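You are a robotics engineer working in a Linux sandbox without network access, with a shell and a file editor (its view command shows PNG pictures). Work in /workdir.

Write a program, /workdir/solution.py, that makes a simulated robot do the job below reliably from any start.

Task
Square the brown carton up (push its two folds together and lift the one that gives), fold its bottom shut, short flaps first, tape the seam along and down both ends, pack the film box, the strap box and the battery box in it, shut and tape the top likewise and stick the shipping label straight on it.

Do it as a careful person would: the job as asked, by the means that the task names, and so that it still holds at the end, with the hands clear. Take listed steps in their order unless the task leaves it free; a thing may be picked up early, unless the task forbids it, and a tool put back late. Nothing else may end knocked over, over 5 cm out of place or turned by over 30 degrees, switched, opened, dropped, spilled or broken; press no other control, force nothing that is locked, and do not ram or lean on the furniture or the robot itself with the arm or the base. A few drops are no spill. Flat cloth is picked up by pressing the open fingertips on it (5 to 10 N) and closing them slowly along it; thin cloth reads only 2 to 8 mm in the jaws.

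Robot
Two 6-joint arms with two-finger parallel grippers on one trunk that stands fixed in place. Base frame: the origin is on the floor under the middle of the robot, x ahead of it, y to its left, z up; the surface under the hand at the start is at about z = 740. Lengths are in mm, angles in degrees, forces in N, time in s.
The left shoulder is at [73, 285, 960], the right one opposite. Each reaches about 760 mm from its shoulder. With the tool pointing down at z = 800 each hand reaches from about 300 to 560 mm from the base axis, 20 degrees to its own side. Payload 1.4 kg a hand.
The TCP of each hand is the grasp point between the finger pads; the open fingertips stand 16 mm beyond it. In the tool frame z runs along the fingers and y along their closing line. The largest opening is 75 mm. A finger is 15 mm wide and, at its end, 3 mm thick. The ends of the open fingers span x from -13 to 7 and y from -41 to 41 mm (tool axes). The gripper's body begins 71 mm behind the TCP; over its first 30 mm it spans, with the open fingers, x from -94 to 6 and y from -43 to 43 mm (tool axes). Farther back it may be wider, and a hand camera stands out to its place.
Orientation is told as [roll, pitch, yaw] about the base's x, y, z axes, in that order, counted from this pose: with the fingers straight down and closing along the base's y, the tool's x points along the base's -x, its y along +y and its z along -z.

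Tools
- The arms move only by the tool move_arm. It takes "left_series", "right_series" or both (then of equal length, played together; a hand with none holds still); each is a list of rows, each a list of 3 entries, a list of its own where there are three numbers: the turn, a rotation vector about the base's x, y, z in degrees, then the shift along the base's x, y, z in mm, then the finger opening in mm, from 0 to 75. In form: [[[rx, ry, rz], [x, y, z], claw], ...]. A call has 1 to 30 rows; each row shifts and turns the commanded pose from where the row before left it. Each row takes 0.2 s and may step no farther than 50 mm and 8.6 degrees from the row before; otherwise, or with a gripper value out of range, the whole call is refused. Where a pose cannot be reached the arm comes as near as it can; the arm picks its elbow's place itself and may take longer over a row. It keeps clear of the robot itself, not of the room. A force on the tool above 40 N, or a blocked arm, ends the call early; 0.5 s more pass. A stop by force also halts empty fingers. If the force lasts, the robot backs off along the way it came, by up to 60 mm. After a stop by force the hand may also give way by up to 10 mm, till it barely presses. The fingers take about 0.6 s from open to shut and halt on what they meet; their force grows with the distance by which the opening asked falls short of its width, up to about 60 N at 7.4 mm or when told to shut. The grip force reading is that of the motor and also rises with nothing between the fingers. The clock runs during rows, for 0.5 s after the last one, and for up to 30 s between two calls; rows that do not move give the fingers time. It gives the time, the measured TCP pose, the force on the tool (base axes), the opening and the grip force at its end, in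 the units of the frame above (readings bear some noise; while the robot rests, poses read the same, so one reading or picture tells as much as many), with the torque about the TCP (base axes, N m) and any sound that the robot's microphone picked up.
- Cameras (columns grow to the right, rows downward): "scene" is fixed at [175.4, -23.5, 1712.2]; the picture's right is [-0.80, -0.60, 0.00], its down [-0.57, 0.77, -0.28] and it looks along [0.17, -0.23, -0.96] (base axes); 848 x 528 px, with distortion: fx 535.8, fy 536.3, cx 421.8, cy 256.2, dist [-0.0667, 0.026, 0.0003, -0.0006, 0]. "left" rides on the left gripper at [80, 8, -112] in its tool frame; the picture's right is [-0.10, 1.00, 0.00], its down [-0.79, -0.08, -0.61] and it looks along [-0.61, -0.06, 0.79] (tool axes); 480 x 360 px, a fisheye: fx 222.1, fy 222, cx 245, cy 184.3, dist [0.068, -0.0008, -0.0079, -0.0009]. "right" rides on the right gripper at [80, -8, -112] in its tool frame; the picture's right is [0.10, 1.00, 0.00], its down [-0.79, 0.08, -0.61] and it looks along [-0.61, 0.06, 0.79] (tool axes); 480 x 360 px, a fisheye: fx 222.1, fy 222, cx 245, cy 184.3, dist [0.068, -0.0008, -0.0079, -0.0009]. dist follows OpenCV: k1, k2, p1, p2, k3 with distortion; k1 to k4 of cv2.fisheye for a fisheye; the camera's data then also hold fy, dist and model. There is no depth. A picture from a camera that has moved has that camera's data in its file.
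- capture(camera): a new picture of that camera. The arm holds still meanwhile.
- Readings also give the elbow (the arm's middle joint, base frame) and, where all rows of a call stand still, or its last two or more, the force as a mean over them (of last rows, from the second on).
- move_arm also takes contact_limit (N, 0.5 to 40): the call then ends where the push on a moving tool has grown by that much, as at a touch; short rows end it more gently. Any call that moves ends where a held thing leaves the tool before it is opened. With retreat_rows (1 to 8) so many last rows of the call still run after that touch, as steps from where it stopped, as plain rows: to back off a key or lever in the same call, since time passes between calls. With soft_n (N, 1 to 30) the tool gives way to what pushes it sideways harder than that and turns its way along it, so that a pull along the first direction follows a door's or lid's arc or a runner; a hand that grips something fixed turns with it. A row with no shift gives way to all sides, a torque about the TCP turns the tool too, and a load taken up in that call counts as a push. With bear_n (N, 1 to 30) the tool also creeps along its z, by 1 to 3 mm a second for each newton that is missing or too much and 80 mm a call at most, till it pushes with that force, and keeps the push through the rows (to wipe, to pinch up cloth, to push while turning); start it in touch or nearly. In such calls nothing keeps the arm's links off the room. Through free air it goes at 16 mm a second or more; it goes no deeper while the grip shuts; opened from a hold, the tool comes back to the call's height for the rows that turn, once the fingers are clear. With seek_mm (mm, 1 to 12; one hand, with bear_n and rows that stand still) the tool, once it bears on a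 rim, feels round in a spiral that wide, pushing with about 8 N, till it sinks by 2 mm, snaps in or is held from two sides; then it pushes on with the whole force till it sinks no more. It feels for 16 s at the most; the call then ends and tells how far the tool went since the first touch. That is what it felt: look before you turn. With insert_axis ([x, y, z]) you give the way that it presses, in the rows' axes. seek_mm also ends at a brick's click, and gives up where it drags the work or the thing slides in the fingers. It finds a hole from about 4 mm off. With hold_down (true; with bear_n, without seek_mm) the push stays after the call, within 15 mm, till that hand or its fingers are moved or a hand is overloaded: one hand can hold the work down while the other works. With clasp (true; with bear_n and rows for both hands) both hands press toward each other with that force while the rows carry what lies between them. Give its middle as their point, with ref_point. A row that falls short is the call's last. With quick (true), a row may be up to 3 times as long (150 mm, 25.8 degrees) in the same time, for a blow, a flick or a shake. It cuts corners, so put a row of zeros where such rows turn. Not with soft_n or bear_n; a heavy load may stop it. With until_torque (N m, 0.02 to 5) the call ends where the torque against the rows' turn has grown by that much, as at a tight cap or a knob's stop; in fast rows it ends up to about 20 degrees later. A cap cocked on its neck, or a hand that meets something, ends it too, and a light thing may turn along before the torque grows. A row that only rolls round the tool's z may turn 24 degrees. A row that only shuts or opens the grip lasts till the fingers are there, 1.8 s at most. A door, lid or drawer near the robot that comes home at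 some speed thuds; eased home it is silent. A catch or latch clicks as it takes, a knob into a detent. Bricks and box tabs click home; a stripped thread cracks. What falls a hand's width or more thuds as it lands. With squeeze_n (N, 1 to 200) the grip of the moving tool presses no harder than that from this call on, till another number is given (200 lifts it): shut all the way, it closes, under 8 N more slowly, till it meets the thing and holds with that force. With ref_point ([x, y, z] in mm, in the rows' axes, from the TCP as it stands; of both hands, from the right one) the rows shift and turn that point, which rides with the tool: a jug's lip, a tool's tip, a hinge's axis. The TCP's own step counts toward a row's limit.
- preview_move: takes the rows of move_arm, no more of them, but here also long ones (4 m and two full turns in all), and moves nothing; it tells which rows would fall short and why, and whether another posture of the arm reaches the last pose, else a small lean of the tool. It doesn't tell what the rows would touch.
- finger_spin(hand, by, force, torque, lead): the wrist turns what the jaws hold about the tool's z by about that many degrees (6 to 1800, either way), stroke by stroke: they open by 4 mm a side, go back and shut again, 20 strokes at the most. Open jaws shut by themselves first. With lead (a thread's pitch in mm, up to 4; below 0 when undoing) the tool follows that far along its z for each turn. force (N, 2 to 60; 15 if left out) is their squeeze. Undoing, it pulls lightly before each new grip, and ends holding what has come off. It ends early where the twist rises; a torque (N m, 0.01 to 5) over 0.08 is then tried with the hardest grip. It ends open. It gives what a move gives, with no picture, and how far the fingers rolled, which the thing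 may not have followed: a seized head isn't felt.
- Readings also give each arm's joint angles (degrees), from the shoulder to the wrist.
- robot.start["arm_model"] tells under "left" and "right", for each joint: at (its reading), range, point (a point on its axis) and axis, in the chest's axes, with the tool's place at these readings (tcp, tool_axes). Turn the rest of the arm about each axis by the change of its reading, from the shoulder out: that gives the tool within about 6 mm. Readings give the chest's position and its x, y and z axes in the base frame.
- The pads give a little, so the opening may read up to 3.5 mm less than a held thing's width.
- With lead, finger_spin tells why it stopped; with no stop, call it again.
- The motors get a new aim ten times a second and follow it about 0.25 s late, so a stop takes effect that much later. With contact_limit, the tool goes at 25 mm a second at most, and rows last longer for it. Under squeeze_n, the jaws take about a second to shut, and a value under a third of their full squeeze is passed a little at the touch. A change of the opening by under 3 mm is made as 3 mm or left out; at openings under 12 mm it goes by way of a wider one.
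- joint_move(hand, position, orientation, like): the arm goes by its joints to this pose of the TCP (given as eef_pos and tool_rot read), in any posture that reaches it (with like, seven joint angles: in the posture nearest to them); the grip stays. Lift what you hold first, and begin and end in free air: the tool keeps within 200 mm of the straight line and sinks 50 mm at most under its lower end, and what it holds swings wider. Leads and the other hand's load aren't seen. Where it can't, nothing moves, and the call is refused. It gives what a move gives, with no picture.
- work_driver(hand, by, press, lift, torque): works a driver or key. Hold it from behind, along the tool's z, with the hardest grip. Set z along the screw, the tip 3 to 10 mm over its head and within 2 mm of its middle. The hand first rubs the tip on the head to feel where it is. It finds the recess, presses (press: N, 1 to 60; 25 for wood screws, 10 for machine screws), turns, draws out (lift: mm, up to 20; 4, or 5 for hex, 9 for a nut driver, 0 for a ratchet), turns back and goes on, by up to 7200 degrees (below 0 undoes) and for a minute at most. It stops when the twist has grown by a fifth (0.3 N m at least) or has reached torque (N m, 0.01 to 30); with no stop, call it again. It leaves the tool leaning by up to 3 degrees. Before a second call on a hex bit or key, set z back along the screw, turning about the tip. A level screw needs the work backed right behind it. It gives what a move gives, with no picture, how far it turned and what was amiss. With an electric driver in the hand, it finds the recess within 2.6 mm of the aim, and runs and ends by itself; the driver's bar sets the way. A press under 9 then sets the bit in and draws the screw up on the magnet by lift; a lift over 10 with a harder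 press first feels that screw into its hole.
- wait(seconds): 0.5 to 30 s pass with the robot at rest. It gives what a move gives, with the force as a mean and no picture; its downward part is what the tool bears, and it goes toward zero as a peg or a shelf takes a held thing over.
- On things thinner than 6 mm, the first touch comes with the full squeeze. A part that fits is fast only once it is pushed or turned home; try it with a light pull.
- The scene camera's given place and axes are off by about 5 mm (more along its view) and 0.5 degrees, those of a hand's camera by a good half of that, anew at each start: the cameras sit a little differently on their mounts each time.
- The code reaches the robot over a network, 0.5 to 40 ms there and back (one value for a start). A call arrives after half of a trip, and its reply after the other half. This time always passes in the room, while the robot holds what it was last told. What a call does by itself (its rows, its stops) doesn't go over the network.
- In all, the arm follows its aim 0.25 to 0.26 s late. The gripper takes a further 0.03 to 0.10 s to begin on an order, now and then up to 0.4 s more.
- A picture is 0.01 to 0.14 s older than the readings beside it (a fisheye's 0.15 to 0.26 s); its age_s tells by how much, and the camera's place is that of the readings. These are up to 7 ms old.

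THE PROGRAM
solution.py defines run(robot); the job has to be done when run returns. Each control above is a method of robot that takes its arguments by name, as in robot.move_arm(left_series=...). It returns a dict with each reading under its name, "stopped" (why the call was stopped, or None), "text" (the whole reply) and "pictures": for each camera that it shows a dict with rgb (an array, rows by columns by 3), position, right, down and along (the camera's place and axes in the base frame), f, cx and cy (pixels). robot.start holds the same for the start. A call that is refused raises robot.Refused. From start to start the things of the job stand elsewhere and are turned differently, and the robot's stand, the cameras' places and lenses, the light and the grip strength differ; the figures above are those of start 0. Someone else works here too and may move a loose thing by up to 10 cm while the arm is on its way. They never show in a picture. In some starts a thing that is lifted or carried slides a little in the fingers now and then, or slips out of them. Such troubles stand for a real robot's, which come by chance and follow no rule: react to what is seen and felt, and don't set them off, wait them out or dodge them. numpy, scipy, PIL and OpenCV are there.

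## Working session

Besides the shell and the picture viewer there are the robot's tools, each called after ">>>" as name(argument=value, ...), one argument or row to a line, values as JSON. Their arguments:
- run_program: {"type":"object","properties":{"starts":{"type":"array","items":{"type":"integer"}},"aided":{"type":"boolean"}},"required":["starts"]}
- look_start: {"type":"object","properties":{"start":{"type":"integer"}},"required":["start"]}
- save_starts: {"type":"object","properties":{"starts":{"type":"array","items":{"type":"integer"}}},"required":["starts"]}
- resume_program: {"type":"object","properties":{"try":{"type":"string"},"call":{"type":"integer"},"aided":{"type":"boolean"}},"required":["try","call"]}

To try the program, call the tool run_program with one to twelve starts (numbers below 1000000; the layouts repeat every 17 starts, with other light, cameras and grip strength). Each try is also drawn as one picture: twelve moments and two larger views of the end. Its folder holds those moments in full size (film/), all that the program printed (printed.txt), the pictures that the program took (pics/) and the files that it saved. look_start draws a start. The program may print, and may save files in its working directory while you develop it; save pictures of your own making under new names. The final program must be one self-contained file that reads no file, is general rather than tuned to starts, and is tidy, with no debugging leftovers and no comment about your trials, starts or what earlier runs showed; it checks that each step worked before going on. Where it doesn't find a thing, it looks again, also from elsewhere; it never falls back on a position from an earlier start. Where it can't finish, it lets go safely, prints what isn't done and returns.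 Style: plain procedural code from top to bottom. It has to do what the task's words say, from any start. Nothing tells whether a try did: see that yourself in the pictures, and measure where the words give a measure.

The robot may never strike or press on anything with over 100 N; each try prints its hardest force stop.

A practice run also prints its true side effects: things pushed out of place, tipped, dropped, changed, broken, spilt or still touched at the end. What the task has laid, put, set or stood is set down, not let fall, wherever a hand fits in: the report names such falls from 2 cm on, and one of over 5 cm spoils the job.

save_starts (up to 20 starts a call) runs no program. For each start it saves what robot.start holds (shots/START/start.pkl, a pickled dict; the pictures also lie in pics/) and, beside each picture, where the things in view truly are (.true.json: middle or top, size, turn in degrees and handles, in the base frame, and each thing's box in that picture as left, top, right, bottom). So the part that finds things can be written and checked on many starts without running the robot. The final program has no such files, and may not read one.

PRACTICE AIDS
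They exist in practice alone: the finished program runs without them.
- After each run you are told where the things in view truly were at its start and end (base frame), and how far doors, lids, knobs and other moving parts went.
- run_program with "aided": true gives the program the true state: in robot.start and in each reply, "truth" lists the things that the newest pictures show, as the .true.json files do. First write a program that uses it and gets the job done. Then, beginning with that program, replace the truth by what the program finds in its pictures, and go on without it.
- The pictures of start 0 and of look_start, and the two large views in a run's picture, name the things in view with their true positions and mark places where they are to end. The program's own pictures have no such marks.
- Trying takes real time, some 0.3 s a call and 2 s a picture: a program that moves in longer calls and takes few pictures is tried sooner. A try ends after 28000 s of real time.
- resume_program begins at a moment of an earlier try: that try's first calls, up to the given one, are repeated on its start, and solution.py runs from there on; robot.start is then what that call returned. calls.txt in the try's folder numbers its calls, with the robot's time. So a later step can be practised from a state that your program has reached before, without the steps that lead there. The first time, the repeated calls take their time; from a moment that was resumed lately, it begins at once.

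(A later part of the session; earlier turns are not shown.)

```bash
cd /workdir/w; cat see.py; cat mk.sh; cat dbg.py | head -120
```

```text
from core import *  # DEV


# ------------------------------------------------------------------ cameras
def project(pic, P):
    """The pixels at which a picture shows these points."""
    x, y, z = np.moveaxis((P - pic['position']) @ pic['axes'], -1, 0)
    k = pic['dist']
    if pic['model'] == 'fisheye':
        r = np.hypot(x, y) + 1e-9
        t = np.minimum(np.arctan2(r, z), 1.5)
        u, v = np.array([x, y]) * t * np.polyval([*k[3::-1], 1], t * t) / r
    else:
        x, y = np.array([x, y]) / np.maximum(z, 1)
        r2 = x * x + y * y
        s = 1 + r2 * (k[0] + r2 * (k[1] + r2 * k[4]))
        u = x * s + 2 * k[2] * x * y + k[3] * (r2 + 2 * x * x)
        v = y * s + 2 * k[3] * x * y + k[2] * (r2 + 2 * y * y)
    return np.stack([pic['f'] * u + pic['cx'], pic['fy'] * v + pic['cy']], -1)


def placed(pic, errors):
    """The picture with its camera's place, corrected by the errors of the camera and its arm."""
    camera = pic['camera']
    p, R = (0, np.eye(3)) if camera == 'scene' else fk(camera, pic['joints'], arm_model(camera, errors[6:]))
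    return dict(pic, position=p + R @ (pic['place'] + errors[:3]), axes=R @ turned(errors[3:6]) @ pic['turn'])


def tones_of(rgb, camera):
    """Redness, blueness and lightness, counted from those of the teal table, the least red of all large surfaces.
    What is too bright for the camera counts as white."""
    r, g, b = np.log(cv2.GaussianBlur(rgb.astype(np.float32), (0, 0), 0.7) + 4).transpose(2, 0, 1)
    tones = np.dstack([r - g, b - g, g])
    lit = tones[g > 3.8]
    if camera not in S.teal:
        S.teal[camera] = np.median(lit[lit[:, 0] <= np.percentile(lit[:, 0], 10)], axis=0)
    teal = lit[(abs(lit - S.teal[camera])[:, :2] < (0.18, 0.14)).all(1)]
    tones -= np.median(teal, axis=0) if len(teal) > 0.04 * g.size else S.teal[camera]
    tones[(np.maximum(r, b) > 5.51) & (g > 5.2), :2] = 0.35, -0.03
    return tones


def take(camera):
    pic = dict(S.robot.capture(camera=camera)['pictures'][camera], camera=camera)
    pic['place'], pic['turn'] = np.array(pic['position']), np.array([pic['right'], pic['down'], pic['along']]).T
    if camera != 'scene':
        p, R = read_pose(camera)
        pic.update(place=(pic['place'] - p) @ R, turn=R.T @ pic['turn'], joints=joints(camera))
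    pic['tones'] = tones_of(pic['rgb'], camera)
    S.keep(pic)  # DEV
    return placed(pic, S.errors[camera])


def sample(image, uv):
    return cv2.remap(image, uv.astype(np.float32), None, cv2.INTER_LINEAR, borderValue=(9, 9, 9))


# The ranges of redness, blueness and lightness.
COLOURS = {'table': ((-0.25, 0.16), (-0.09, 0.12), (-1.3, 0.6)),
           'floor': ((0.33, 0.55), (-0.2, 0.1), (-1.3, 0.6)),
           'brown': ((0.44, 0.8), (-0.58, -0.2), (-1.6, 0.6)),
           'deep brown': ((0.55, 0.85), (-0.85, -0.35), (-3, -0.6)),
           'green': ((-1.2, 0.2), (-0.7, -0.13), (-1.6, 0.6)),
           'blue': ((-1.2, 0.22), (0.17, 1.2), (-1.8, 0.6)),
           'cream': ((0.27, 0.5), (-0.19, 0.02), (-0.6, 1.2)),
           'white': ((0.22, 0.48), (-0.1, 0.12), (0.1, 1.2)),
           'grey': ((0.22, 0.5), (-0.18, 0.12), (-0.9, 0.7)),
           'dark': ((0.1, 0.48), (-0.1, 0.25), (-3, -0.12)),
           'orange': ((0.66, 1.1), (-1.6, -0.58), (-1.8, 0.6)),
           'red': ((1.12, 3), (-0.5, 0.2), (-2.5, 0.3))}
BLENDS = {'card': ('brown', 'deep brown'), 'tape': ('orange', 'deep brown'),
          'taped card': ('brown', 'deep brown', 'orange'), 'paper': ('white', 'cream')}


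def coloured(tones, colour):
    ranges = [np.array(COLOURS[name]).T for name in BLENDS.get(colour, (colour,))]
    return np.any([((tones > low) & (tones < high)).all(-1) for low, high in ranges], axis=0).astype(np.float32)


# ------------------------------------------------------------------ finding things
def block(x, y, z):
    return np.array([(a, b, c) for a in x for b in y for c in z], float)


def drum(x, y, radius, z):
    return np.array([(x + radius * cos(a), y + radius * sin(a), c) for a in range(0, 360, 20) for c in z])


def frame_of(place, z=0):
    """Turns coordinates of a thing at place (x, y, yaw) into those of the base."""
    return lambda *p: vec(place[0], place[1], z) + np.squeeze(np.array(p, float)) @ Rz(place[2]).T


def plan_view(pic, centre, half, step):
    """The picture as it lies on the level plane through centre, with x down the rows."""
    grid = np.arange(-(half // step), half // step + 1) * step
    P = centre + np.dstack([*np.meshgrid(grid, grid, indexing='ij'), np.zeros((len(grid),) * 2)])
    return dict(tones=sample(pic['tones'], project(pic, P)), points=P, eye=pic['position'], step=step)


def paint(view, shape, place):
    """Which of a shape's layers each pixel of the view would show, 0 for none."""
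    eye, corner = view['eye'], view['points'][0, 0]
    image = np.zeros(view['tones'].shape[:2], np.uint8)
    for number, (colour, solids) in enumerate(shape, 1):
        for solid in solids:
            rays = frame_of(place)(solid) - eye
            P = eye + rays * ((corner[2] - eye[2]) / np.minimum(rays[:, 2:], -5))
            outline = cv2.convexHull(((P - corner)[:, 1::-1] / view['step'] * 16).astype(np.int32))
            cv2.fillConvexPoly(image, outline, number, shift=4)
    return image


def evidence(view, shape):
    """For each layer of a shape, how far each pixel speaks for it or against it."""
    table = coloured(view['tones'], 'table')
    return [coloured(view['tones'], colour) - table for colour, solids in shape]


def extent(shape):
    """The height of a shape's middle, and its radius."""
    P = np.vstack([solid for colour, solids in shape for solid in solids])
    return (P[:, 2].min() + P[:, 2].max()) / 2, np.hypot(P[:, 0], P[:, 1]).max()


def ring(image, gap, breadth):
    near, far = [cv2.dilate(image, np.ones((2 * n + 1,) * 2)) > 0 for n in (gap, gap + breadth)]
    return far & ~near


def search(pic, shape, near, reach, turn):
    """The rough place, within reach and turn of near, that suits a shape standing free on the table."""
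    z, radius = extent(shape)
    half = radius * 1.3 + 60
    view, small = [plan_view(pic, vec(*near[:2], z), h, 4) for h in (half + reach, half)]
    inside = evidence(view, shape)
    around = coloured(view['tones'], 'table') - coloured(view['tones'], shape[-1][0])
    best, rim = [], len(small['tones']) // 2
    for yaw in near[2] + np.arange(-turn, turn + 1, 6):
        image = paint(small, shape, (*near[:2], yaw))
        pairs = [(w, image == number) for number, w in enumerate(inside, 1)] + [(0.7 * around, ring(image, 1, 3))]
        score = sum(cv2.matchTemplate(w, np.float32(mask / (mask.sum() + 1)), cv2.TM_CCORR) for w, mask in pairs)
        i, j = np.unravel_index(score.argmax(), score.shape)
        best.append((score.max(), *view['points'][i + rim, j + rim, :2], yaw))
    return np.array(max(best)[1:])


def fit(pic, shape, place, steps=(8, 4, 2, 1)):
    """The best place near the given one, and how well it suits: 1 if the shape has its colours all over,
    less where bare table shows within its outline, its colour goes on outside, or its last layer is missing."""
    z, radius = extent(shape)
    view = plan_view(pic, vec(*place[:2], z), radius * 1.5 + 70, 1 + radius // 120 * 0.5)
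    weights = evidence(view, shape)

    def shown(p):
        image = paint(view, shape, p)
        return np.concatenate([w[image == number] for number, w in enumerate(weights, 1)])

    ways = [np.array(w) * (1, 1, 60 / radius) for w in np.vstack([np.eye(3), -np.eye(3)])]
    score = shown(place).sum()
    for step in steps:
        for _ in range(12):
            better, p = max(((shown(place + step * w).sum(), place + step * w) for w in ways), key=lambda t: t[0])
            if better <= score:
                break
            score, place = better, p
    within, image = shown(place), paint(view, shape, place)
    spilt, last = np.sum(weights[-1][ring(image, 0, 20)] > 0), weights[-1][image == len(shape)]
    return place, min((within.sum() - spilt) / (len(within) + 1), last.sum() / (len(last) + 1) + 0.25)


def locate(pic, shape, near, reach=110, turn=30):
    return fit(pic, shape, search(pic, shape, near, reach, turn))


def lying_carton(angle, far=126):
    """The carton on its side, its side walls at that angle to the table."""
    low = [block((-126, far), (y,), (743,)) for y in (-113, 113)]
    high = [edge + vec(0, -154 * cos(angle), 5 + 150 * sin(angle)) for edge in low]
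    return [('taped card', [np.vstack(wall) for wall in (low, high, (low[0], high[0]), (low[1], high[1]))])]


def standing_carton(hinge, far=0, near=0, short=0):
    """The carton on end, with its upper flaps folded in by so many degrees. Bottom up, it is open below."""
    long_wall, short_wall = HALF_WIDTH - vec(4, 0), HALF_LENGTH - vec(4, 0)
    solids = [block((-78, 78), (-113, 113), (TABLE, TABLE + 4))] if hinge == UPRIGHT else []
    for s, long in ((1, far), (-1, near)):
        solids.append(block(s * long_wall, (-HALF_LENGTH, HALF_LENGTH), (TABLE, hinge)))
        solids.append(block((-HALF_WIDTH, HALF_WIDTH), s * short_wall, (TABLE, hinge)))
        solids.append(np.vstack([block(s * (long_wall - r * sin(long)), (-111, 111), (hinge + r * cos(long),))
                                 for r in (0, 75)]))
        solids.append(np.vstack([block((-74, 74), s * (short_wall - r * sin(short)), (hinge + r * cos(short),))
                                 for r in (0, 72)]))
    return [('taped card', solids)]


def box_shape(name, floor, on_edge=False):
    colour, (length, breadth, height) = BOXES[name]
    if on_edge:
        breadth, height = height, breadth
    return [(colour, [block(*np.outer((length, breadth), (-0.5, 0.5)), (floor, floor + height))])]


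def gun_on_edge(side, pitch):
    """The tape gun standing on the edge where its roll (side 1) or its roller is, its head raised by pitch."""
    R = Ry(-pitch) @ Rx(-90 * side)
    head = np.vstack([drum(37, 8, 54, (-24, 24)), drum(138, -48, 15, (-24, 24))]) @ R.T
    handle = block((-150, -26), (-29, -5), (-15, 15)) @ R.T
    lift = (TABLE - head[:, 2].min()) * UP
    return [('tape', [head + lift]), ('red', [handle + lift])]


BOXES = {'film box': ('green', vec(114, 56, 38)), 'strap box': ('cream', vec(100, 50, 40)),
         'battery box': ('blue', vec(76, 48, 30))}
SHAPES = {name: {'face up': box_shape(name, TABLE), 'on its edge': box_shape(name, TABLE, True)} for name in BOXES}
SHAPES['label'] = {'face up': [('dark', [block((-34, 85), (-60, 60), (TABLE, 813))]),
                               ('white', [block((-57, 57), (-38, 38), (FEEDER,))])]}
SHAPES['tape gun'] = {
    'face up': [('orange', [drum(37, 8, 54, (745, 793))]),
                ('red', [drum(37, 8, 35, (796,)), block((-150, -26), (-29, -5), (754, 784))])],
    'face down': [('orange', [drum(37, -8, 54, (741, 789))]), ('red', [drum(37, -8, 35, (789,))]),
                  ('grey', [np.array([(-47, -23, 787), (58, -23, 794), (138, 52, 799), (-47, 34, 787)])]),
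                  ('red', [block((-150, -50), (5, 29), (746, 776))])],
    'on its roll': gun_on_edge(1, 21), 'on its nose': gun_on_edge(1, -49), 'on its roller': gun_on_edge(-1, 7)}
FLAT_CARTON = [('card', [block((-125, 125), (-258, 108), (745, 751))])]


# ------------------------------------------------------------------ calibration
# How large the errors may be: a camera's place and turn, then its arm's place, tilt and joints' zeros;
# for the landmarks, the flat carton's place and the table's four edges.
SPREAD = {'scene': [6] * 3 + [0.5] * 3, 'landmarks': [50, 50, 10] + [20] * 4}
SPREAD['left'] = SPREAD['right'] = [2.5] * 3 + [0.3] * 3 + [9, 9, 5, 0.7, 0.7, 0.1] + [1, 1, 1, 2.5, 2, 4]


def landmarks(marks):
    """Points on the edges of the flat carton and of the table, and the edges' outward normals."""
    carton = [(x, s * (185 if abs(x) < 50 else 182), 750 - 2.5 * s, 0, s, 0)
              for x in (-110, -90, -70, -30, -10, 10, 30, 70, 90, 110) for s in (1, -1)]
    carton += [(s * 126, y, 752.5, s, 0, 0) for y in range(-175, 25, 12) for s in (1, -1)]
    carton += [(s * 124, y, 747, s, 0, 0) for y in range(50, 180, 20) for s in (1, -1)]
    carton = np.array(carton, float)
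    near, far, right, left = marks[3:]
    table = [(x, y, TABLE, s, 0, 0) for x, s in ((near, -1), (far, 1)) for y in np.linspace(right + 30, left - 30, 40)]
    table += [(x, y, TABLE, 0, s, 0) for y, s in ((right, -1), (left, 1)) for x in np.linspace(near + 30, far - 30, 24)]
    both = np.vstack([np.c_[frame_of(marks)(carton[:, :3] - vec(0, 75, 0)), carton[:, 3:] @ Rz(marks[2]).T], table])
    return both[:, :3], both[:, 3:], np.arange(len(both)) < len(carton)


def edges(pic, marks, reach):
    """Looks across each landmark for its edge: which were found, where, and the way across."""
    P, normal, of_carton = landmarks(marks)
    uv = project(pic, P)
    across = (project(pic, P + np.cross(normal, UP)) - uv)[:, ::-1] * (1, -1)
    across *= np.sign(((project(pic, P + normal) - uv) * across).sum(1, keepdims=True))
    across /= np.linalg.norm(across, axis=1, keepdims=True) + 1e-9
    steps = np.arange(-reach - 4, reach + 4.1, 0.5)
    lines = uv[:, None] + steps[:, None] * across[:, None]
    tones, rgb = sample(pic['tones'], lines), sample(pic['rgb'].astype(np.float32), lines)
    brown, table, floor = [coloured(tones, colour) for colour in ('card', 'table', 'floor')]

    def ahead(a, n):
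        return np.roll(a, -n, 1)

    fits = np.where(of_carton[:, None], ahead(brown, -5) * ahead(brown, -8) * (1 - ahead(brown, 5)) * ahead(table, 8),
                    ahead(table, -5) * ahead(table, -8) * ahead(floor, 5) * ahead(floor, 8))
    signal = np.where(of_carton[:, None], rgb[..., 0], rgb[..., 1] - rgb[..., 0])
    drop = ahead(signal, -2) - ahead(signal, 2)
    best = (drop * fits)[:, 8:-8].argmax(1) + 8
    rows, around = np.arange(len(P))[:, None], best[:, None] + np.arange(-3, 4)
    weight = np.maximum(drop[rows, around] - 0.3 * drop[rows, best[:, None]], 1e-9)
    offset = (weight * steps[around]).sum(1) / weight.sum(1)
    found = (drop * fits)[rows[:, 0], best] > 10
    return found, (uv + across * offset[:, None])[found], across[found]


def calibrate(pics, marks):
    """Finds the errors of arms and cameras with which all pictures agree about the landmarks.
    Returns the landmarks and the pixels by which they still disagree."""
    cuts = np.cumsum([len(s) for s in SPREAD.values()])[:-1]
    spread = np.concatenate(list(SPREAD.values()))

    def parts(x):
        errors = dict(zip(SPREAD, np.split(x * spread, cuts)))
        return errors, marks + errors['landmarks']

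    def misses(x, seen):
        errors, now = parts(x)
        P = landmarks(now)[0]
        return np.concatenate([((project(placed(pic, errors[pic['camera']]), P[found]) - uv) * across).sum(1)
                               for pic, (found, uv, across) in zip(pics, seen)])

    x = np.zeros(len(spread))
    for reach in (40, 30, 20, 12, 8, 5, 3, 3):
        errors, now = parts(x)
        seen = [edges(placed(pic, errors[pic['camera']]), now, reach) for pic in pics]
        miss = misses(x, seen)
        slope = np.array([misses(x + d, seen) - miss for d in np.eye(len(x)) * 0.01]).T / 0.01
        step = np.zeros(len(x))
        for _ in range(8):
            weighted = slope.T * (0.5 / (1 + ((miss + slope @ step) / (0.2 * reach)) ** 2))
            step = -np.linalg.solve(weighted @ slope + np.eye(len(x)), weighted @ miss + x)
        x += step
    S.errors, now = parts(x)
    S.arm = {h: arm_model(h, S.errors[h][6:]) for h in HANDS}
    return now, np.median(abs(miss))


def table_edges(pic):
    """Its near, far, right and left edge, as far as the picture shows the table."""
    view = plan_view(pic, vec(550, -200, TABLE), 900, 4)
    table = cv2.morphologyEx(coloured(view['tones'], 'table'), cv2.MORPH_OPEN, np.ones((5, 5)))
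    P = view['points'][table > 0]
    check(len(P), 'the table is not to be seen')
    return np.r_[np.percentile(P[:, 0], (0.2, 99.8)), np.percentile(P[:, 1], (0.2, 99.8))]
#!/bin/bash
# mk.sh LAST [shots]: development solution.py that runs w/job.py up to step LAST
cat > /workdir/solution.py <<X
import sys; sys.path.insert(0,'/workdir/w')
import job,dbg
def run(robot): dbg.begin(job,robot,${1:-99},${2:-True},${3:-False})
X
"""development hooks: logging against the truth, pictures, saved states for resuming"""
from see import *
import pickle,os,sys,time
np.set_printoptions(precision=1,suppress=True,linewidth=200)
ST='/workdir/w/st3/';os.makedirs(ST,exist_ok=True)
class D: once=False;first=0;last=99;calls=0;k=0;truth={};dry=False;shots=True;robot=None;key=None;pics=[]
def I(a): return '['+' '.join(str(int(round(x))) for x in a)+']'
class Counted:
    def __init__(s,r): s.r=r;s.start=r.start;s.Refused=r.Refused
    def __getattr__(s,n):
        def call(**k):
            D.calls+=1;r=getattr(s.r,n)(**k)
            if n=='capture' and 'truth' in r: D.truth={t['name']:t for t in r['truth']}
            return r
        return call
def begin(job,robot,last=99,shots=True,once=False):
    D.once=once
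    sys.stdout=open('log.txt','w',buffering=1)
    D.first,D.last,D.calls,D.k,D.state,D.shots,D.pics=0,last,0,0,None,shots,[];S.keep=lambda p:D.pics.append({k:v for k,v in p.items() if k!='tones'}|dict(truth=D.truth,call=D.calls,teal=S.teal[p['camera']]))
    r=robot.start
    if r['time']>0:
        key=np.array([r['time'],r['left_eef_pos'][0],r['right_eef_pos'][1]])
        d,_,f=min((np.abs((np.array([float(x) for x in f[:-4].split('_')])-key)*[2,1,1]).max(),-os.path.getmtime(ST+f),f) for f in os.listdir(ST))
        assert d<3,('no state',d)
        D.first,D.calls,D.state=pickle.load(open(ST+f,'rb'))
    try: job.run(Counted(robot))
    finally:
        if not D.dry: pickle.dump(dict(pics=D.pics,errors=S.errors),open('D.pkl','wb'))
        print('END t',S.reply['time'],'calls',D.calls)
def skip(n):
    if n<D.first or n>D.last+1: return True
    if n==D.first and D.state:
        S.__dict__.update(D.state);S.lies={k:'face up' for k in SHAPES}|S.lies
    r=S.reply
    if not D.dry: pickle.dump((n,D.calls,{k:v for k,v in S.__dict__.items() if k not in('robot','reply','keep')}),open(ST+'%s_%s_%s.pkl'%(r['time'],r['left_eef_pos'][0],r['right_eef_pos'][1]),'wb'))
    print('== step',n,'call',D.calls,'t',r['time']);return n>D.last
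def show(*hs):
    for h in hs or HANDS:
        p,R=pose(h);a=S.aim[h]
        print(f" {h[0]} tip{I(p+16*R[:,2])} err{I(p+16*R[:,2]-a[0]-16*a[1][:,2])}{I(turn_of(R@a[1].T))} F{I(S.reply[h+'_wrist_force'])} w{width(h)}")
def crop(pic,c,r,name,im=None):
    u,v=project(pic,c);k=int(r*pic['f']/np.linalg.norm(c-pic['position']))
    im=cv2.getRectSubPix(np.ascontiguousarray(pic['rgb'][:,:,::-1]) if im is None else im,(2*k,2*k),(float(u),float(v)))
    D.k+=1;cv2.imwrite(f's{D.k:02d}_{name}.png',cv2.resize(im,(400,400),interpolation=cv2.INTER_CUBIC))
def ang():
    s=''
    for n,t in sorted(D.truth.items()):
        if 'now' in t and abs(t['now'])>1: s+=' '+''.join(w[:2] for w in n.split()[2:])+f"={t['now']:.0f}"
    t=D.truth.get('brown carton');return s+(f" {I(t['centre'])} {t['yaw']} {t['tilt']}" if t else '')
def shot(name,r=250,cam='scene',c=None):
    if D.dry or not D.shots: return
    pic=take(cam);print('   ',name,ang())
    if cam=='scene': crop(pic,vec(*S.carton[:2],850) if c is None else c,r,name)
    else: D.k+=1;cv2.imwrite(f's{D.k:02d}_{name}.png',cv2.resize(pic['rgb'][:,:,::-1],(400,300),interpolation=cv2.INTER_AREA))
def overlay(pic,shape,place,im=None,col=(0,255,255)):
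    im=pic['rgb'][:,:,::-1].copy() if im is None else im
    for c,solids in shape:
        for s in solids: cv2.polylines(im,[cv2.convexHull((project(pic,frame_of(place)(s))*16).astype(np.int32))],True,col,1,cv2.LINE_AA,4)
    return im
def versus(name,place,quality,pic,key=None,shapes=None):
    if place is None: print('  see',name,'nothing');return
    t=D.truth.get({'label':'shipping label','tape gun':'red tape gun'}.get(name,name))
    if name=='carton':
        tr=ang()
        if D.shots and key!=0: crop(pic,vec(*place[:2],850),250,'see',overlay(pic,shapes[key],place))
    else: tr=f"true {I(t.get('centre',t.get('top')))} {t['yaw']}" if t else ''
    print(f"  see {name} {pic['camera']} {I(place)} q{quality:.2f} {key if key is not None else ''}",tr)

def pivot(stage):
    if D.dry or not D.shots: return
    take('scene');t=D.truth.get('brown carton');w=D.truth.get('brown carton back wall');o=''
    if t and w:
        a,b=vec(*t['centre']),vec(*w['centre']);u=unit(b-a);v=np.cross(u,Rz(stage[1])[:,1]);v=-v
        o=f"theta {atan(u[2],-u[0]):.0f} mid {I((a+b)/2)} grip "+' '.join(I([(fingertips(h)-(a+b)/2)@k for k in (u,v)]) for h in HANDS)
    print('  P',I(stage[0]),stage[2],o,'Fy',I([S.reply[h+'_wrist_force'][1] for h in HANDS]))

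def rel(tag):
    if D.dry or not D.shots: return
    pic=take('scene');t=D.truth.get('red tape gun');p,R=pose('right')
    print(' ',tag,'w',width('right'),'gf',S.reply['right_grasp_force'],I(p),t and (I(t['centre']),t['yaw'],t.get('tilt')),'F',I(S.reply['right_wrist_force']),S.heard[-2:])
    crop(pic,p-vec(0,0,80),250,tag)
```

```bash
cd /workdir/runs; head -5 116_start232/calls.txt | cut -c1-300; wc -l 116_start232/calls.txt; ls 116_start232/pics | wc -l; grep -n "wait" 116_start232/calls.txt | cut -c1-120; cd ../w; cat sum.py; cat st.sh; cat t45.py
```

```text
1 1.0 s move_arm
2 5.0 s move_arm
3 5.0 s capture
4 5.2 s capture
5 5.3 s capture
736 116_start232/calls.txt
268
102:102 227.3 s wait
132:132 291.5 s wait
147:147 328.2 s wait
165:165 368.8 s wait
448:448 995.5 s wait
450:450 1029.0 s wait
465:465 1066.1 s wait
467:467 1099.5 s wait
482:482 1136.3 s wait
484:484 1169.7 s wait
499:499 1206.6 s wait
501:501 1240.2 s wait
516:516 1276.5 s wait
518:518 1310.0 s wait
533:533 1346.9 s wait
551:551 1388.6 s wait
"""sum.py RUNPREFIX : compact troubles per run"""
import sys,glob,re,os
for d in sorted(glob.glob('/workdir/runs/'+sys.argv[1]+'*')):
    f=d+'/log.txt'
    if not os.path.exists(f): f=d+'/printed.txt'
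    o=[];s=''
    for l in open(f):
        l=l.strip()
        if l.startswith('== step'): w=l.split();s=w[2]+'@'+w[4];continue
        m=None
        if l.startswith('Trying'):
            m='!'+l.split(': ',1)[1][:-1]
            if f.endswith('printed.txt'): m=l[10:-1]
            if 'an arm was stopped' in m and s: m=None
        elif l.startswith('STOP'):
            m=('L' if 'left hand' in l else 'R')+('-slip' if 'held thing' in l else '-blocked' if 'blocked' in l else '-body' if "robot's body" in l else '-reach' if 'out of reach' in l else l[4:40])
            if s.startswith('3@') and m=='R-slip' or s.startswith('2@') and m=='R-blocked': m=None
        elif l.startswith('Not done'): m='FAILED'
        elif l.startswith('The carton is'): m='DONE';s=''
        elif l.startswith('Traceback'): m='CRASH'
        if m:
            m=m.replace('the ','').replace(' is ',' ').replace(' has ',' ')
            if o and o[-1][:2]==[s,m]: o[-1][2]+=1
            else: o.append([s,m,1])
    k=int(d.split('start')[-1]);t='';last=None
    for s,m,n in o: t+=(f' [{s}]' if s!=last and s else '')+' '+m+(f'x{n}' if n>1 else '');last=s
    print(f'{k}(L{k%17}):{t}')
#!/bin/bash
# st.sh RUN FROM TO : log of these steps
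awk -v a=$2 -v b=${3:-$2} '/^== step/{s=$3} s>=a&&s<=b' /workdir/runs/$1*/log.txt | sed -E 's/np.float64//g; s/ (ba|fr|le|ri)wa=[-0-9]+//g; s/(ba|fr|le|ri)bofl/\1B/g; s/(ba|fr|le|ri)tofl/\1T/g; s/Trying to [^:]*: /! /; s/ see carton//' | grep -v -E "${X:-zzz}" | cut -c1-${W:-120} | head -${N:-40}
import pickle,numpy as np,cv2,glob,sys
from job import *
from vs import tones
def pics(run,lo,hi,cam):
    Dd=pickle.load(open('/workdir/runs/'+run+'/D.pkl','rb'));S.errors=Dd['errors']
    return [placed(dict(p,tones=tones(p)),S.errors[p['camera']]) for p in Dd['pics'] if lo<=p['call']<=hi and p['camera']==cam]
if __name__=='__main__':
    a=pics('106_start108',331,380,'right')[1];b=pics('106_start100',402,420,'left')[0]
    ims=[overlay(a,box_shape('strap box',748),vec(391,-205,89)),overlay(b,box_shape('film box',TABLE),vec(690,59,26))]
    P=frame_of(vec(391,-205,89),788)(block(range(-40,41,20),range(-18,19,12),(0,)))
    print(sample(a['tones'],project(a,P)[None])[0].round(2).tolist());print(a['teal'],a['call'])
    print(sample(a['rgb'],project(a,P)[None])[0].tolist())
    cv2.imwrite('a.png',cv2.resize(np.hstack(ims),None,fx=1.4,fy=1.4))
```

```bash
cd /workdir/w; for r in ../runs/113_start*; do echo $r; awk '/== step 16/,/== step 18/' $r/log.txt | grep -v "see carton\|refined\|== step\|bare" | cut -c1-170 | head -12; done | head -150
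```

```text
../runs/113_start201
 l tip[416 -87 809] err[6 -12 11][-3 -1 0] F[1 -1 6] w74.9
 r tip[407 -288 798] err[0 3 0][1 1 0] F[1 2 6] w74.9
    arc  babofl=90 batofl=-1 bawa=92 lebofl=90 letofl=129 lewa=87 ritofl=113 riwa=87 [327 -197 792] 88.0 90
 l tip[414 -83 810] err[6 -2 6][0 -2 1] F[-3 4 4] w19.2
 r tip[402 -279 802] err[-3 6 -2][1 1 -1] F[6 0 0] w38.9
    short  babofl=90 batofl=-1 bawa=93 lebofl=90 letofl=134 ribofl=90 ritofl=150 riwa=87 [327 -197 792] 88.0 90
 l tip[412 -25 933] err[-2 3 -3][0 1 0] F[3 -2 -1] w74.6
 r tip[401 -279 802] err[-4 5 -2][1 1 -1] F[4 -1 1] w38.9
    held  babofl=90 batofl=-1 bawa=93 lebofl=90 letofl=134 ritofl=88 riwa=87 [326 -197 792] 88.0 90
 l tip[432 -107 851] err[-6 -1 -3][0 1 -2] F[-5 6 9] w2.6
    down  batofl=80 bawa=93 lebofl=90 letofl=89 lewa=87 ritofl=89 riwa=87 [330 -208 793] 90.0 90
../runs/113_start214
 l tip[438 -89 805] err[6 -9 7][-2 -1 1] F[1 0 5] w75.0
 r tip[427 -290 799] err[-1 6 1][1 1 0] F[-1 2 6] w75.0
    arc  babofl=90 batofl=-2 bawa=92 frbofl=90 lebofl=90 letofl=128 lewa=88 ribofl=90 ritofl=116 riwa=88 [371 -180 792] 89.0 90
 l tip[436 -87 808] err[7 -1 5][1 -1 1] F[-2 2 4] w20.1
 r tip[422 -280 802] err[-3 9 -2][1 1 0] F[4 0 0] w41.7
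    short  babofl=90 batofl=-1 bawa=92 frbofl=90 lebofl=90 letofl=132 lewa=88 ribofl=90 ritofl=150 riwa=88 [370 -183 792] 89.0 90
 l tip[438 -31 936] err[2 1 0][0 1 0] F[2 -2 -2] w75.0
 r tip[421 -280 802] err[-4 9 -1][1 1 0] F[3 0 0] w41.7
    held  babofl=90 batofl=-1 bawa=92 frbofl=90 lebofl=90 letofl=132 lewa=88 ribofl=90 ritofl=89 riwa=88 [370 -183 792] 89.0 90
 l tip[454 -112 853] err[-5 -4 0][0 1 -2] F[-3 3 9] w2.7
    down  babofl=90 batofl=80 bawa=92 frbofl=90 lebofl=90 letofl=89 lewa=88 ribofl=90 ritofl=89 riwa=88 [375 -189 793] 89.0 90
../runs/113_start218
../runs/113_start219
 l tip[453 -78 804] err[2 -7 6][-2 0 0] F[1 0 5] w75.0
 r tip[443 -285 796] err[-5 3 -2][1 1 0] F[0 0 6] w74.8
    arc  babofl=90 batofl=-1 bawa=93 lebofl=90 letofl=132 lewa=87 ritofl=121 riwa=87 [376 -179 792] 89.0 90
 l tip[453 -78 805] err[3 -1 1][0 -1 1] F[-2 3 4] w19.8
 r tip[439 -273 799] err[-7 8 -5][1 1 -1] F[5 1 1] w40.7
    short  batofl=-1 bawa=93 lebofl=90 letofl=134 ritofl=156 riwa=87 [375 -182 792] 89.0 90
 l tip[454 -22 931] err[-1 1 -5][0 1 0] F[1 -1 -2] w74.8
 r tip[439 -274 800] err[-7 8 -4][1 1 -1] F[4 0 -1] w40.7
    held  babofl=90 batofl=-1 bawa=93 lebofl=90 letofl=134 ritofl=92 riwa=87 [374 -182 792] 89.0 90
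 l tip[474 -103 851] err[-3 0 -3][0 0 0] F[-4 4 8] w2.6
    down  batofl=80 bawa=93 lebofl=90 letofl=89 ritofl=92 riwa=87 [376 -192 793] 90.0 90
../runs/113_start220
 l tip[439 -82 811] err[4 -14 13][-4 -1 0] F[0 -1 5] w75.0
 r tip[429 -282 798] err[-2 4 -1][1 0 0] F[0 1 6] w74.9
    arc  babofl=90 batofl=-1 bawa=93 lebofl=90 letofl=126 ritofl=111 riwa=87 [364 -181 792] 89.0 90
 l tip[437 -80 812] err[5 -4 8][-1 -2 1] F[-4 2 4] w20.7
 r tip[426 -274 802] err[-3 5 -2][1 1 0] F[2 2 0] w37.8
    short  babofl=90 batofl=-1 bawa=93 lebofl=90 letofl=134 ribofl=90 ritofl=146 riwa=87 [363 -183 792] 89.0 90
 l tip[441 -21 940] err[3 1 4][-1 -1 0] F[1 -2 -1] w74.8
 r tip[425 -274 802] err[-4 5 -1][1 1 0] F[2 1 -1] w37.6
    held  babofl=90 batofl=-1 bawa=93 lebofl=90 letofl=134 ritofl=84 riwa=87 [363 -183 792] 89.0 90
 l tip[455 -94 851] err[-7 1 -3][0 1 -1] F[-3 5 8] w2.6
    down  babofl=90 batofl=80 bawa=91 lebofl=90 letofl=89 ritofl=89 riwa=89 [366 -179 793] 89.0 90
../runs/113_start221
 l tip[407 -124 809] err[4 -11 10][-3 -1 0] F[-1 1 6] w75.0
 r tip[391 -326 799] err[-4 5 1][1 0 0] F[0 0 6] w74.8
    arc  babofl=90 bawa=92 frbofl=90 lebofl=90 letofl=125 lewa=88 ribofl=90 ritofl=114 riwa=88 [337 -229 792] 88.0 90
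 l tip[405 -126 810] err[5 -7 7][-1 -2 1] F[-2 5 3] w33.1
 r tip[387 -316 803] err[-6 7 -1][1 1 0] F[5 -1 0] w38.2
    short  babofl=90 bawa=93 frbofl=90 lebofl=90 letofl=134 lewa=87 ribofl=90 ritofl=132 riwa=87 [336 -229 792] 88.0 90
 l tip[405 -126 810] err[4 -7 7][-1 -2 1] F[-2 3 3] w33.0
 r tip[385 -317 802] err[-7 7 -1][1 1 0] F[4 -1 0] w38.2
    held  babofl=90 bawa=93 frbofl=90 lebofl=90 letofl=134 lewa=87 ribofl=90 ritofl=132 riwa=87 [336 -229 792] 87.0 90
 l tip[425 -137 851] err[-6 1 -2][0 1 -1] F[-4 4 9] w2.5
    down  babofl=90 batofl=80 bawa=93 frbofl=90 lebofl=90 letofl=89 ribofl=90 ritofl=90 riwa=87 [335 -229 793] 87.0 90
../runs/113_start222
 l tip[433 -80 808] err[6 -12 10][-3 -1 0] F[0 -1 6] w74.9
 r tip[421 -280 795] err[-1 6 -3][1 1 0] F[1 1 5] w74.9
    arc  babofl=90 bawa=92 frbofl=90 lebofl=90 letofl=130 lewa=88 ribofl=90 ritofl=118 riwa=88 [358 -180 792] 89.0 90
 l tip[430 -78 808] err[6 -3 5][0 -2 1] F[-3 2 3] w20.3
 r tip[417 -269 800] err[-3 10 -4][1 0 -1] F[4 -1 0] w42.7
    short  babofl=90 bawa=93 frbofl=90 lebofl=90 letofl=134 lewa=87 ribofl=90 ritofl=152 riwa=87 [357 -179 792] 88.0 90
 l tip[433 -21 938] err[2 0 2][0 0 0] F[1 -1 -2] w74.9
 r tip[416 -269 800] err[-4 10 -4][1 1 -1] F[3 -1 0] w42.3
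    held  babofl=90 bawa=93 frbofl=90 lebofl=90 letofl=134 lewa=87 ribofl=90 ritofl=88 riwa=87 [356 -179 792] 88.0 90
 l tip[454 -98 850] err[-1 0 -4][0 1 0] F[-3 2 8] w2.4
    down  babofl=90 batofl=81 bawa=93 frbofl=90 lebofl=90 letofl=89 lewa=87 ribofl=90 ritofl=90 riwa=87 [360 -187 793] 90.0 90
../runs/113_start223
 l tip[430 -100 808] err[5 -9 10][-2 -1 0] F[0 1 4] w74.9
 r tip[413 -305 799] err[-3 3 1][1 0 0] F[1 1 6] w74.9
    arc  babofl=90 bawa=93 lebofl=90 letofl=128 lewa=87 ribofl=90 ritofl=118 riwa=87 [360 -197 792] 87.0 90
 l tip[429 -101 809] err[6 -3 5][0 -2 1] F[-4 6 2] w20.7
 r tip[409 -295 801] err[-5 6 -3][1 1 0] F[6 0 -1] w39.4
    short  babofl=90 bawa=93 lebofl=90 letofl=134 lewa=87 ribofl=90 ritofl=150 riwa=87 [359 -200 792] 87.0 90
 l tip[430 -42 933] err[0 2 -3][0 0 0] F[2 -2 -2] w74.9
 r tip[408 -295 801] err[-6 6 -2][1 1 -1] F[4 0 -1] w39.0
    held  babofl=90 bawa=93 lebofl=90 letofl=134 lewa=87 ribofl=90 ritofl=87 riwa=87 [358 -200 792] 87.0 90
 l tip[447 -125 852] err[-4 -1 -2][0 1 -1] F[-4 4 9] w2.7
    down  batofl=80 bawa=93 letofl=89 lewa=87 ribofl=90 ritofl=89 riwa=87 [363 -211 793] 89.0 90
../runs/113_start224
 l tip[436 -80 807] err[5 -11 9][-3 -1 0] F[1 -1 6] w75.0
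 r tip[437 -284 800] err[-1 2 1][1 0 0] F[1 1 7] w75.0
    arc  babofl=90 batofl=-2 bawa=93 lebofl=90 letofl=127 lewa=87 ritofl=115 riwa=87 [366 -186 792] 91.0 90
 l tip[434 -79 809] err[5 -3 5][0 -2 1] F[-4 6 3] w19.2
 r tip[432 -275 802] err[-2 4 -1][1 1 0] F[5 0 0] w39.0
    short  babofl=90 batofl=-2 bawa=93 frbofl=90 lebofl=90 letofl=134 ribofl=90 ritofl=151 riwa=87 [365 -186 792] 91.0 90
 l tip[430 -17 932] err[-1 4 -5][0 0 0] F[3 -3 0] w74.8
 r tip[431 -275 803] err[-4 4 -1][1 1 0] F[4 0 0] w38.8
    held  babofl=90 batofl=-1 bawa=93 lebofl=90 letofl=134 ritofl=87 riwa=87 [365 -186 792] 91.0 90
 l tip[455 -97 851] err[-5 1 -3][0 0 -1] F[-4 4 10] w2.5
    down  batofl=80 bawa=93 lebofl=90 letofl=89 lewa=87 ritofl=89 riwa=87 [366 -193 793] 92.0 90
../runs/113_start225
 l tip[441 -84 808] err[5 -12 10][-3 -1 0] F[1 -1 4] w74.9
 r tip[425 -285 797] err[-5 3 -1][1 1 0] F[1 1 6] w74.9
    arc  batofl=-1 bawa=92 frtofl=1 letofl=130 lewa=88 ritofl=111 [369 -183 792] 90.0 90
 l tip[439 -79 809] err[5 0 5][0 -2 2] F[-2 2 3] w19.5
 r tip[422 -274 802] err[-5 9 -2][2 1 0] F[5 0 0] w41.3
    short  batofl=-1 frtofl=1 letofl=132 lewa=88 ribofl=90 [368 -186 792] 90.0 90
 l tip[439 -23 936] err[0 1 0][0 0 -1] F[1 -1 -2] w74.9
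 r tip[421 -274 801] err[-7 8 -2][2 1 -1] F[4 0 0] w41.3
    held  batofl=-1 frtofl=1 letofl=132 lewa=88 ribofl=90 [368 -186 792] 90.0 90
 l tip[457 -107 850] err[-5 1 -4][0 1 -1] F[-2 3 8] w2.7
    down  batofl=79 bawa=92 frtofl=1 letofl=89 lewa=88 ribofl=90 ritofl=89 [373 -194 793] 91.0 90
../runs/113_start226
 l tip[437 -83 811] err[6 -13 13][-3 -1 0] F[0 -2 6] w74.8
 r tip[421 -283 798] err[-3 5 -1][1 0 0] F[1 2 6] w74.8
    arc  babofl=90 bawa=93 frbofl=90 lebofl=90 letofl=128 lewa=87 ritofl=112 riwa=87 [358 -182 792] 88.0 90
 l tip[436 -80 811] err[7 -3 8][0 -2 1] F[-3 4 4] w20.2
 r tip[417 -274 801] err[-6 7 -3][1 1 0] F[7 0 0] w39.5
    short  babofl=90 bawa=93 frbofl=90 lebofl=90 letofl=134 lewa=87 ribofl=90 ritofl=148 riwa=87 [357 -183 792] 88.0 90
 l tip[438 -22 938] err[3 1 2][0 0 -1] F[1 0 -2] w75.0
 r tip[416 -274 801] err[-7 7 -3][1 1 0] F[4 0 -1] w39.5
    held  babofl=90 bawa=93 frbofl=90 lebofl=90 letofl=134 lewa=87 ritofl=86 riwa=87 [357 -183 792] 88.0 90
 l tip[451 -99 852] err[-6 0 -2][0 1 -2] F[-4 4 9] w2.5
    down  babofl=90 batofl=80 bawa=92 frbofl=90 lebofl=90 letofl=89 lewa=88 ritofl=89 riwa=88 [359 -188 793] 89.0 90
../runs/113_start227
 l tip[433 -110 805] err[1 -11 7][-3 -1 0] F[1 0 7] w74.9
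 r tip[414 -312 798] err[-8 4 0][1 1 0] F[0 0 6] w74.9
    arc  bawa=92 letofl=126 lewa=88 ribofl=90 ritofl=120 riwa=88 [370 -214 792] 91.0 90
 l tip[427 -107 803] err[-2 -1 -1][0 -1 1] F[-6 7 3] w18.5
 r tip[410 -302 801] err[-10 7 -2][1 1 0] F[5 0 -1] w40.9
    short  bawa=92 letofl=134 lewa=88 ribofl=90 ritofl=158 riwa=88 [369 -211 792] 91.0 90
 l tip[431 -51 929] err[-6 1 -7][0 1 -1] F[3 -2 -1] w74.9
 r tip[408 -302 801] err[-12 7 -2][1 2 0] F[4 0 0] w40.6
    held  bawa=93 letofl=134 lewa=87 ribofl=90 ritofl=91 riwa=87 [368 -211 792] 91.0 90
 l tip[448 -134 852] err[-7 -5 -2][0 0 0] F[-2 2 8] w2.4
    down  batofl=80 bawa=93 letofl=89 lewa=87 ribofl=90 ritofl=91 riwa=87 [369 -215 793] 90.0 90
```

```bash
cd /workdir/runs; grep -l "jams on" */log.txt */printed.txt 2>/dev/null | tr '\n' ' '; echo; grep -c "do not go down far" 1[01]*/log.txt 1[01]*/printed.txt 2>/dev/null | grep -v ":0" | tr '\n' ' '; echo; grep -n "wait" 116_start231/calls.txt | cut -c1-40 | tr '\n' ';'; ls 116_start231/pics | tail -60 | grep png | tr '\n' ' '
```

```text
113_start201/log.txt 116_start231/printed.txt 
112_start214/log.txt:3 116_start231/printed.txt:5 116_start232/printed.txt:4 
85:85 186.5 s wait;120:120 264.4 s wait;136:136 303.8 s wait;154:154 345.7 s wait;510:510 1139.6 s wait;511:511 1170.2 s wait;538:538 1237.3 s wait;539:539 1267.9 s wait;570:570 1338.8 s wait;571:571 1369.3 s wait;603:603 1442.3 s wait;604:604 1472.9 s wait;636:636 1546.7 s wait;637:637 1577.2 s wait;667:667 1644.7 s wait;668:668 1675.3 s wait;698:698 1745.3 s wait;699:699 1775.8 s wait;516_scene.png 526_scene.png 529_right.png 531_scene.png 534_right.png 539_scene.png 549_scene.png 553_scene.png 563_scene.png 567_scene.png 581_scene.png 585_scene.png 595_scene.png 599_scene.png 613_scene.png 617_scene.png 628_scene.png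 632_scene.png 646_scene.png 650_scene.png 661_scene.png 665_scene.png 679_scene.png 683_scene.png 692_scene.png 696_scene.png 710_scene.png 714_scene.png 723_scene.png 727_scene.png 
```

```bash
cd /workdir/w; ./mk.sh 99 True False; cat ../solution.py
```

```text
import sys; sys.path.insert(0,'/workdir/w')
import job,dbg
def run(robot): dbg.begin(job,robot,99,True,False)
```

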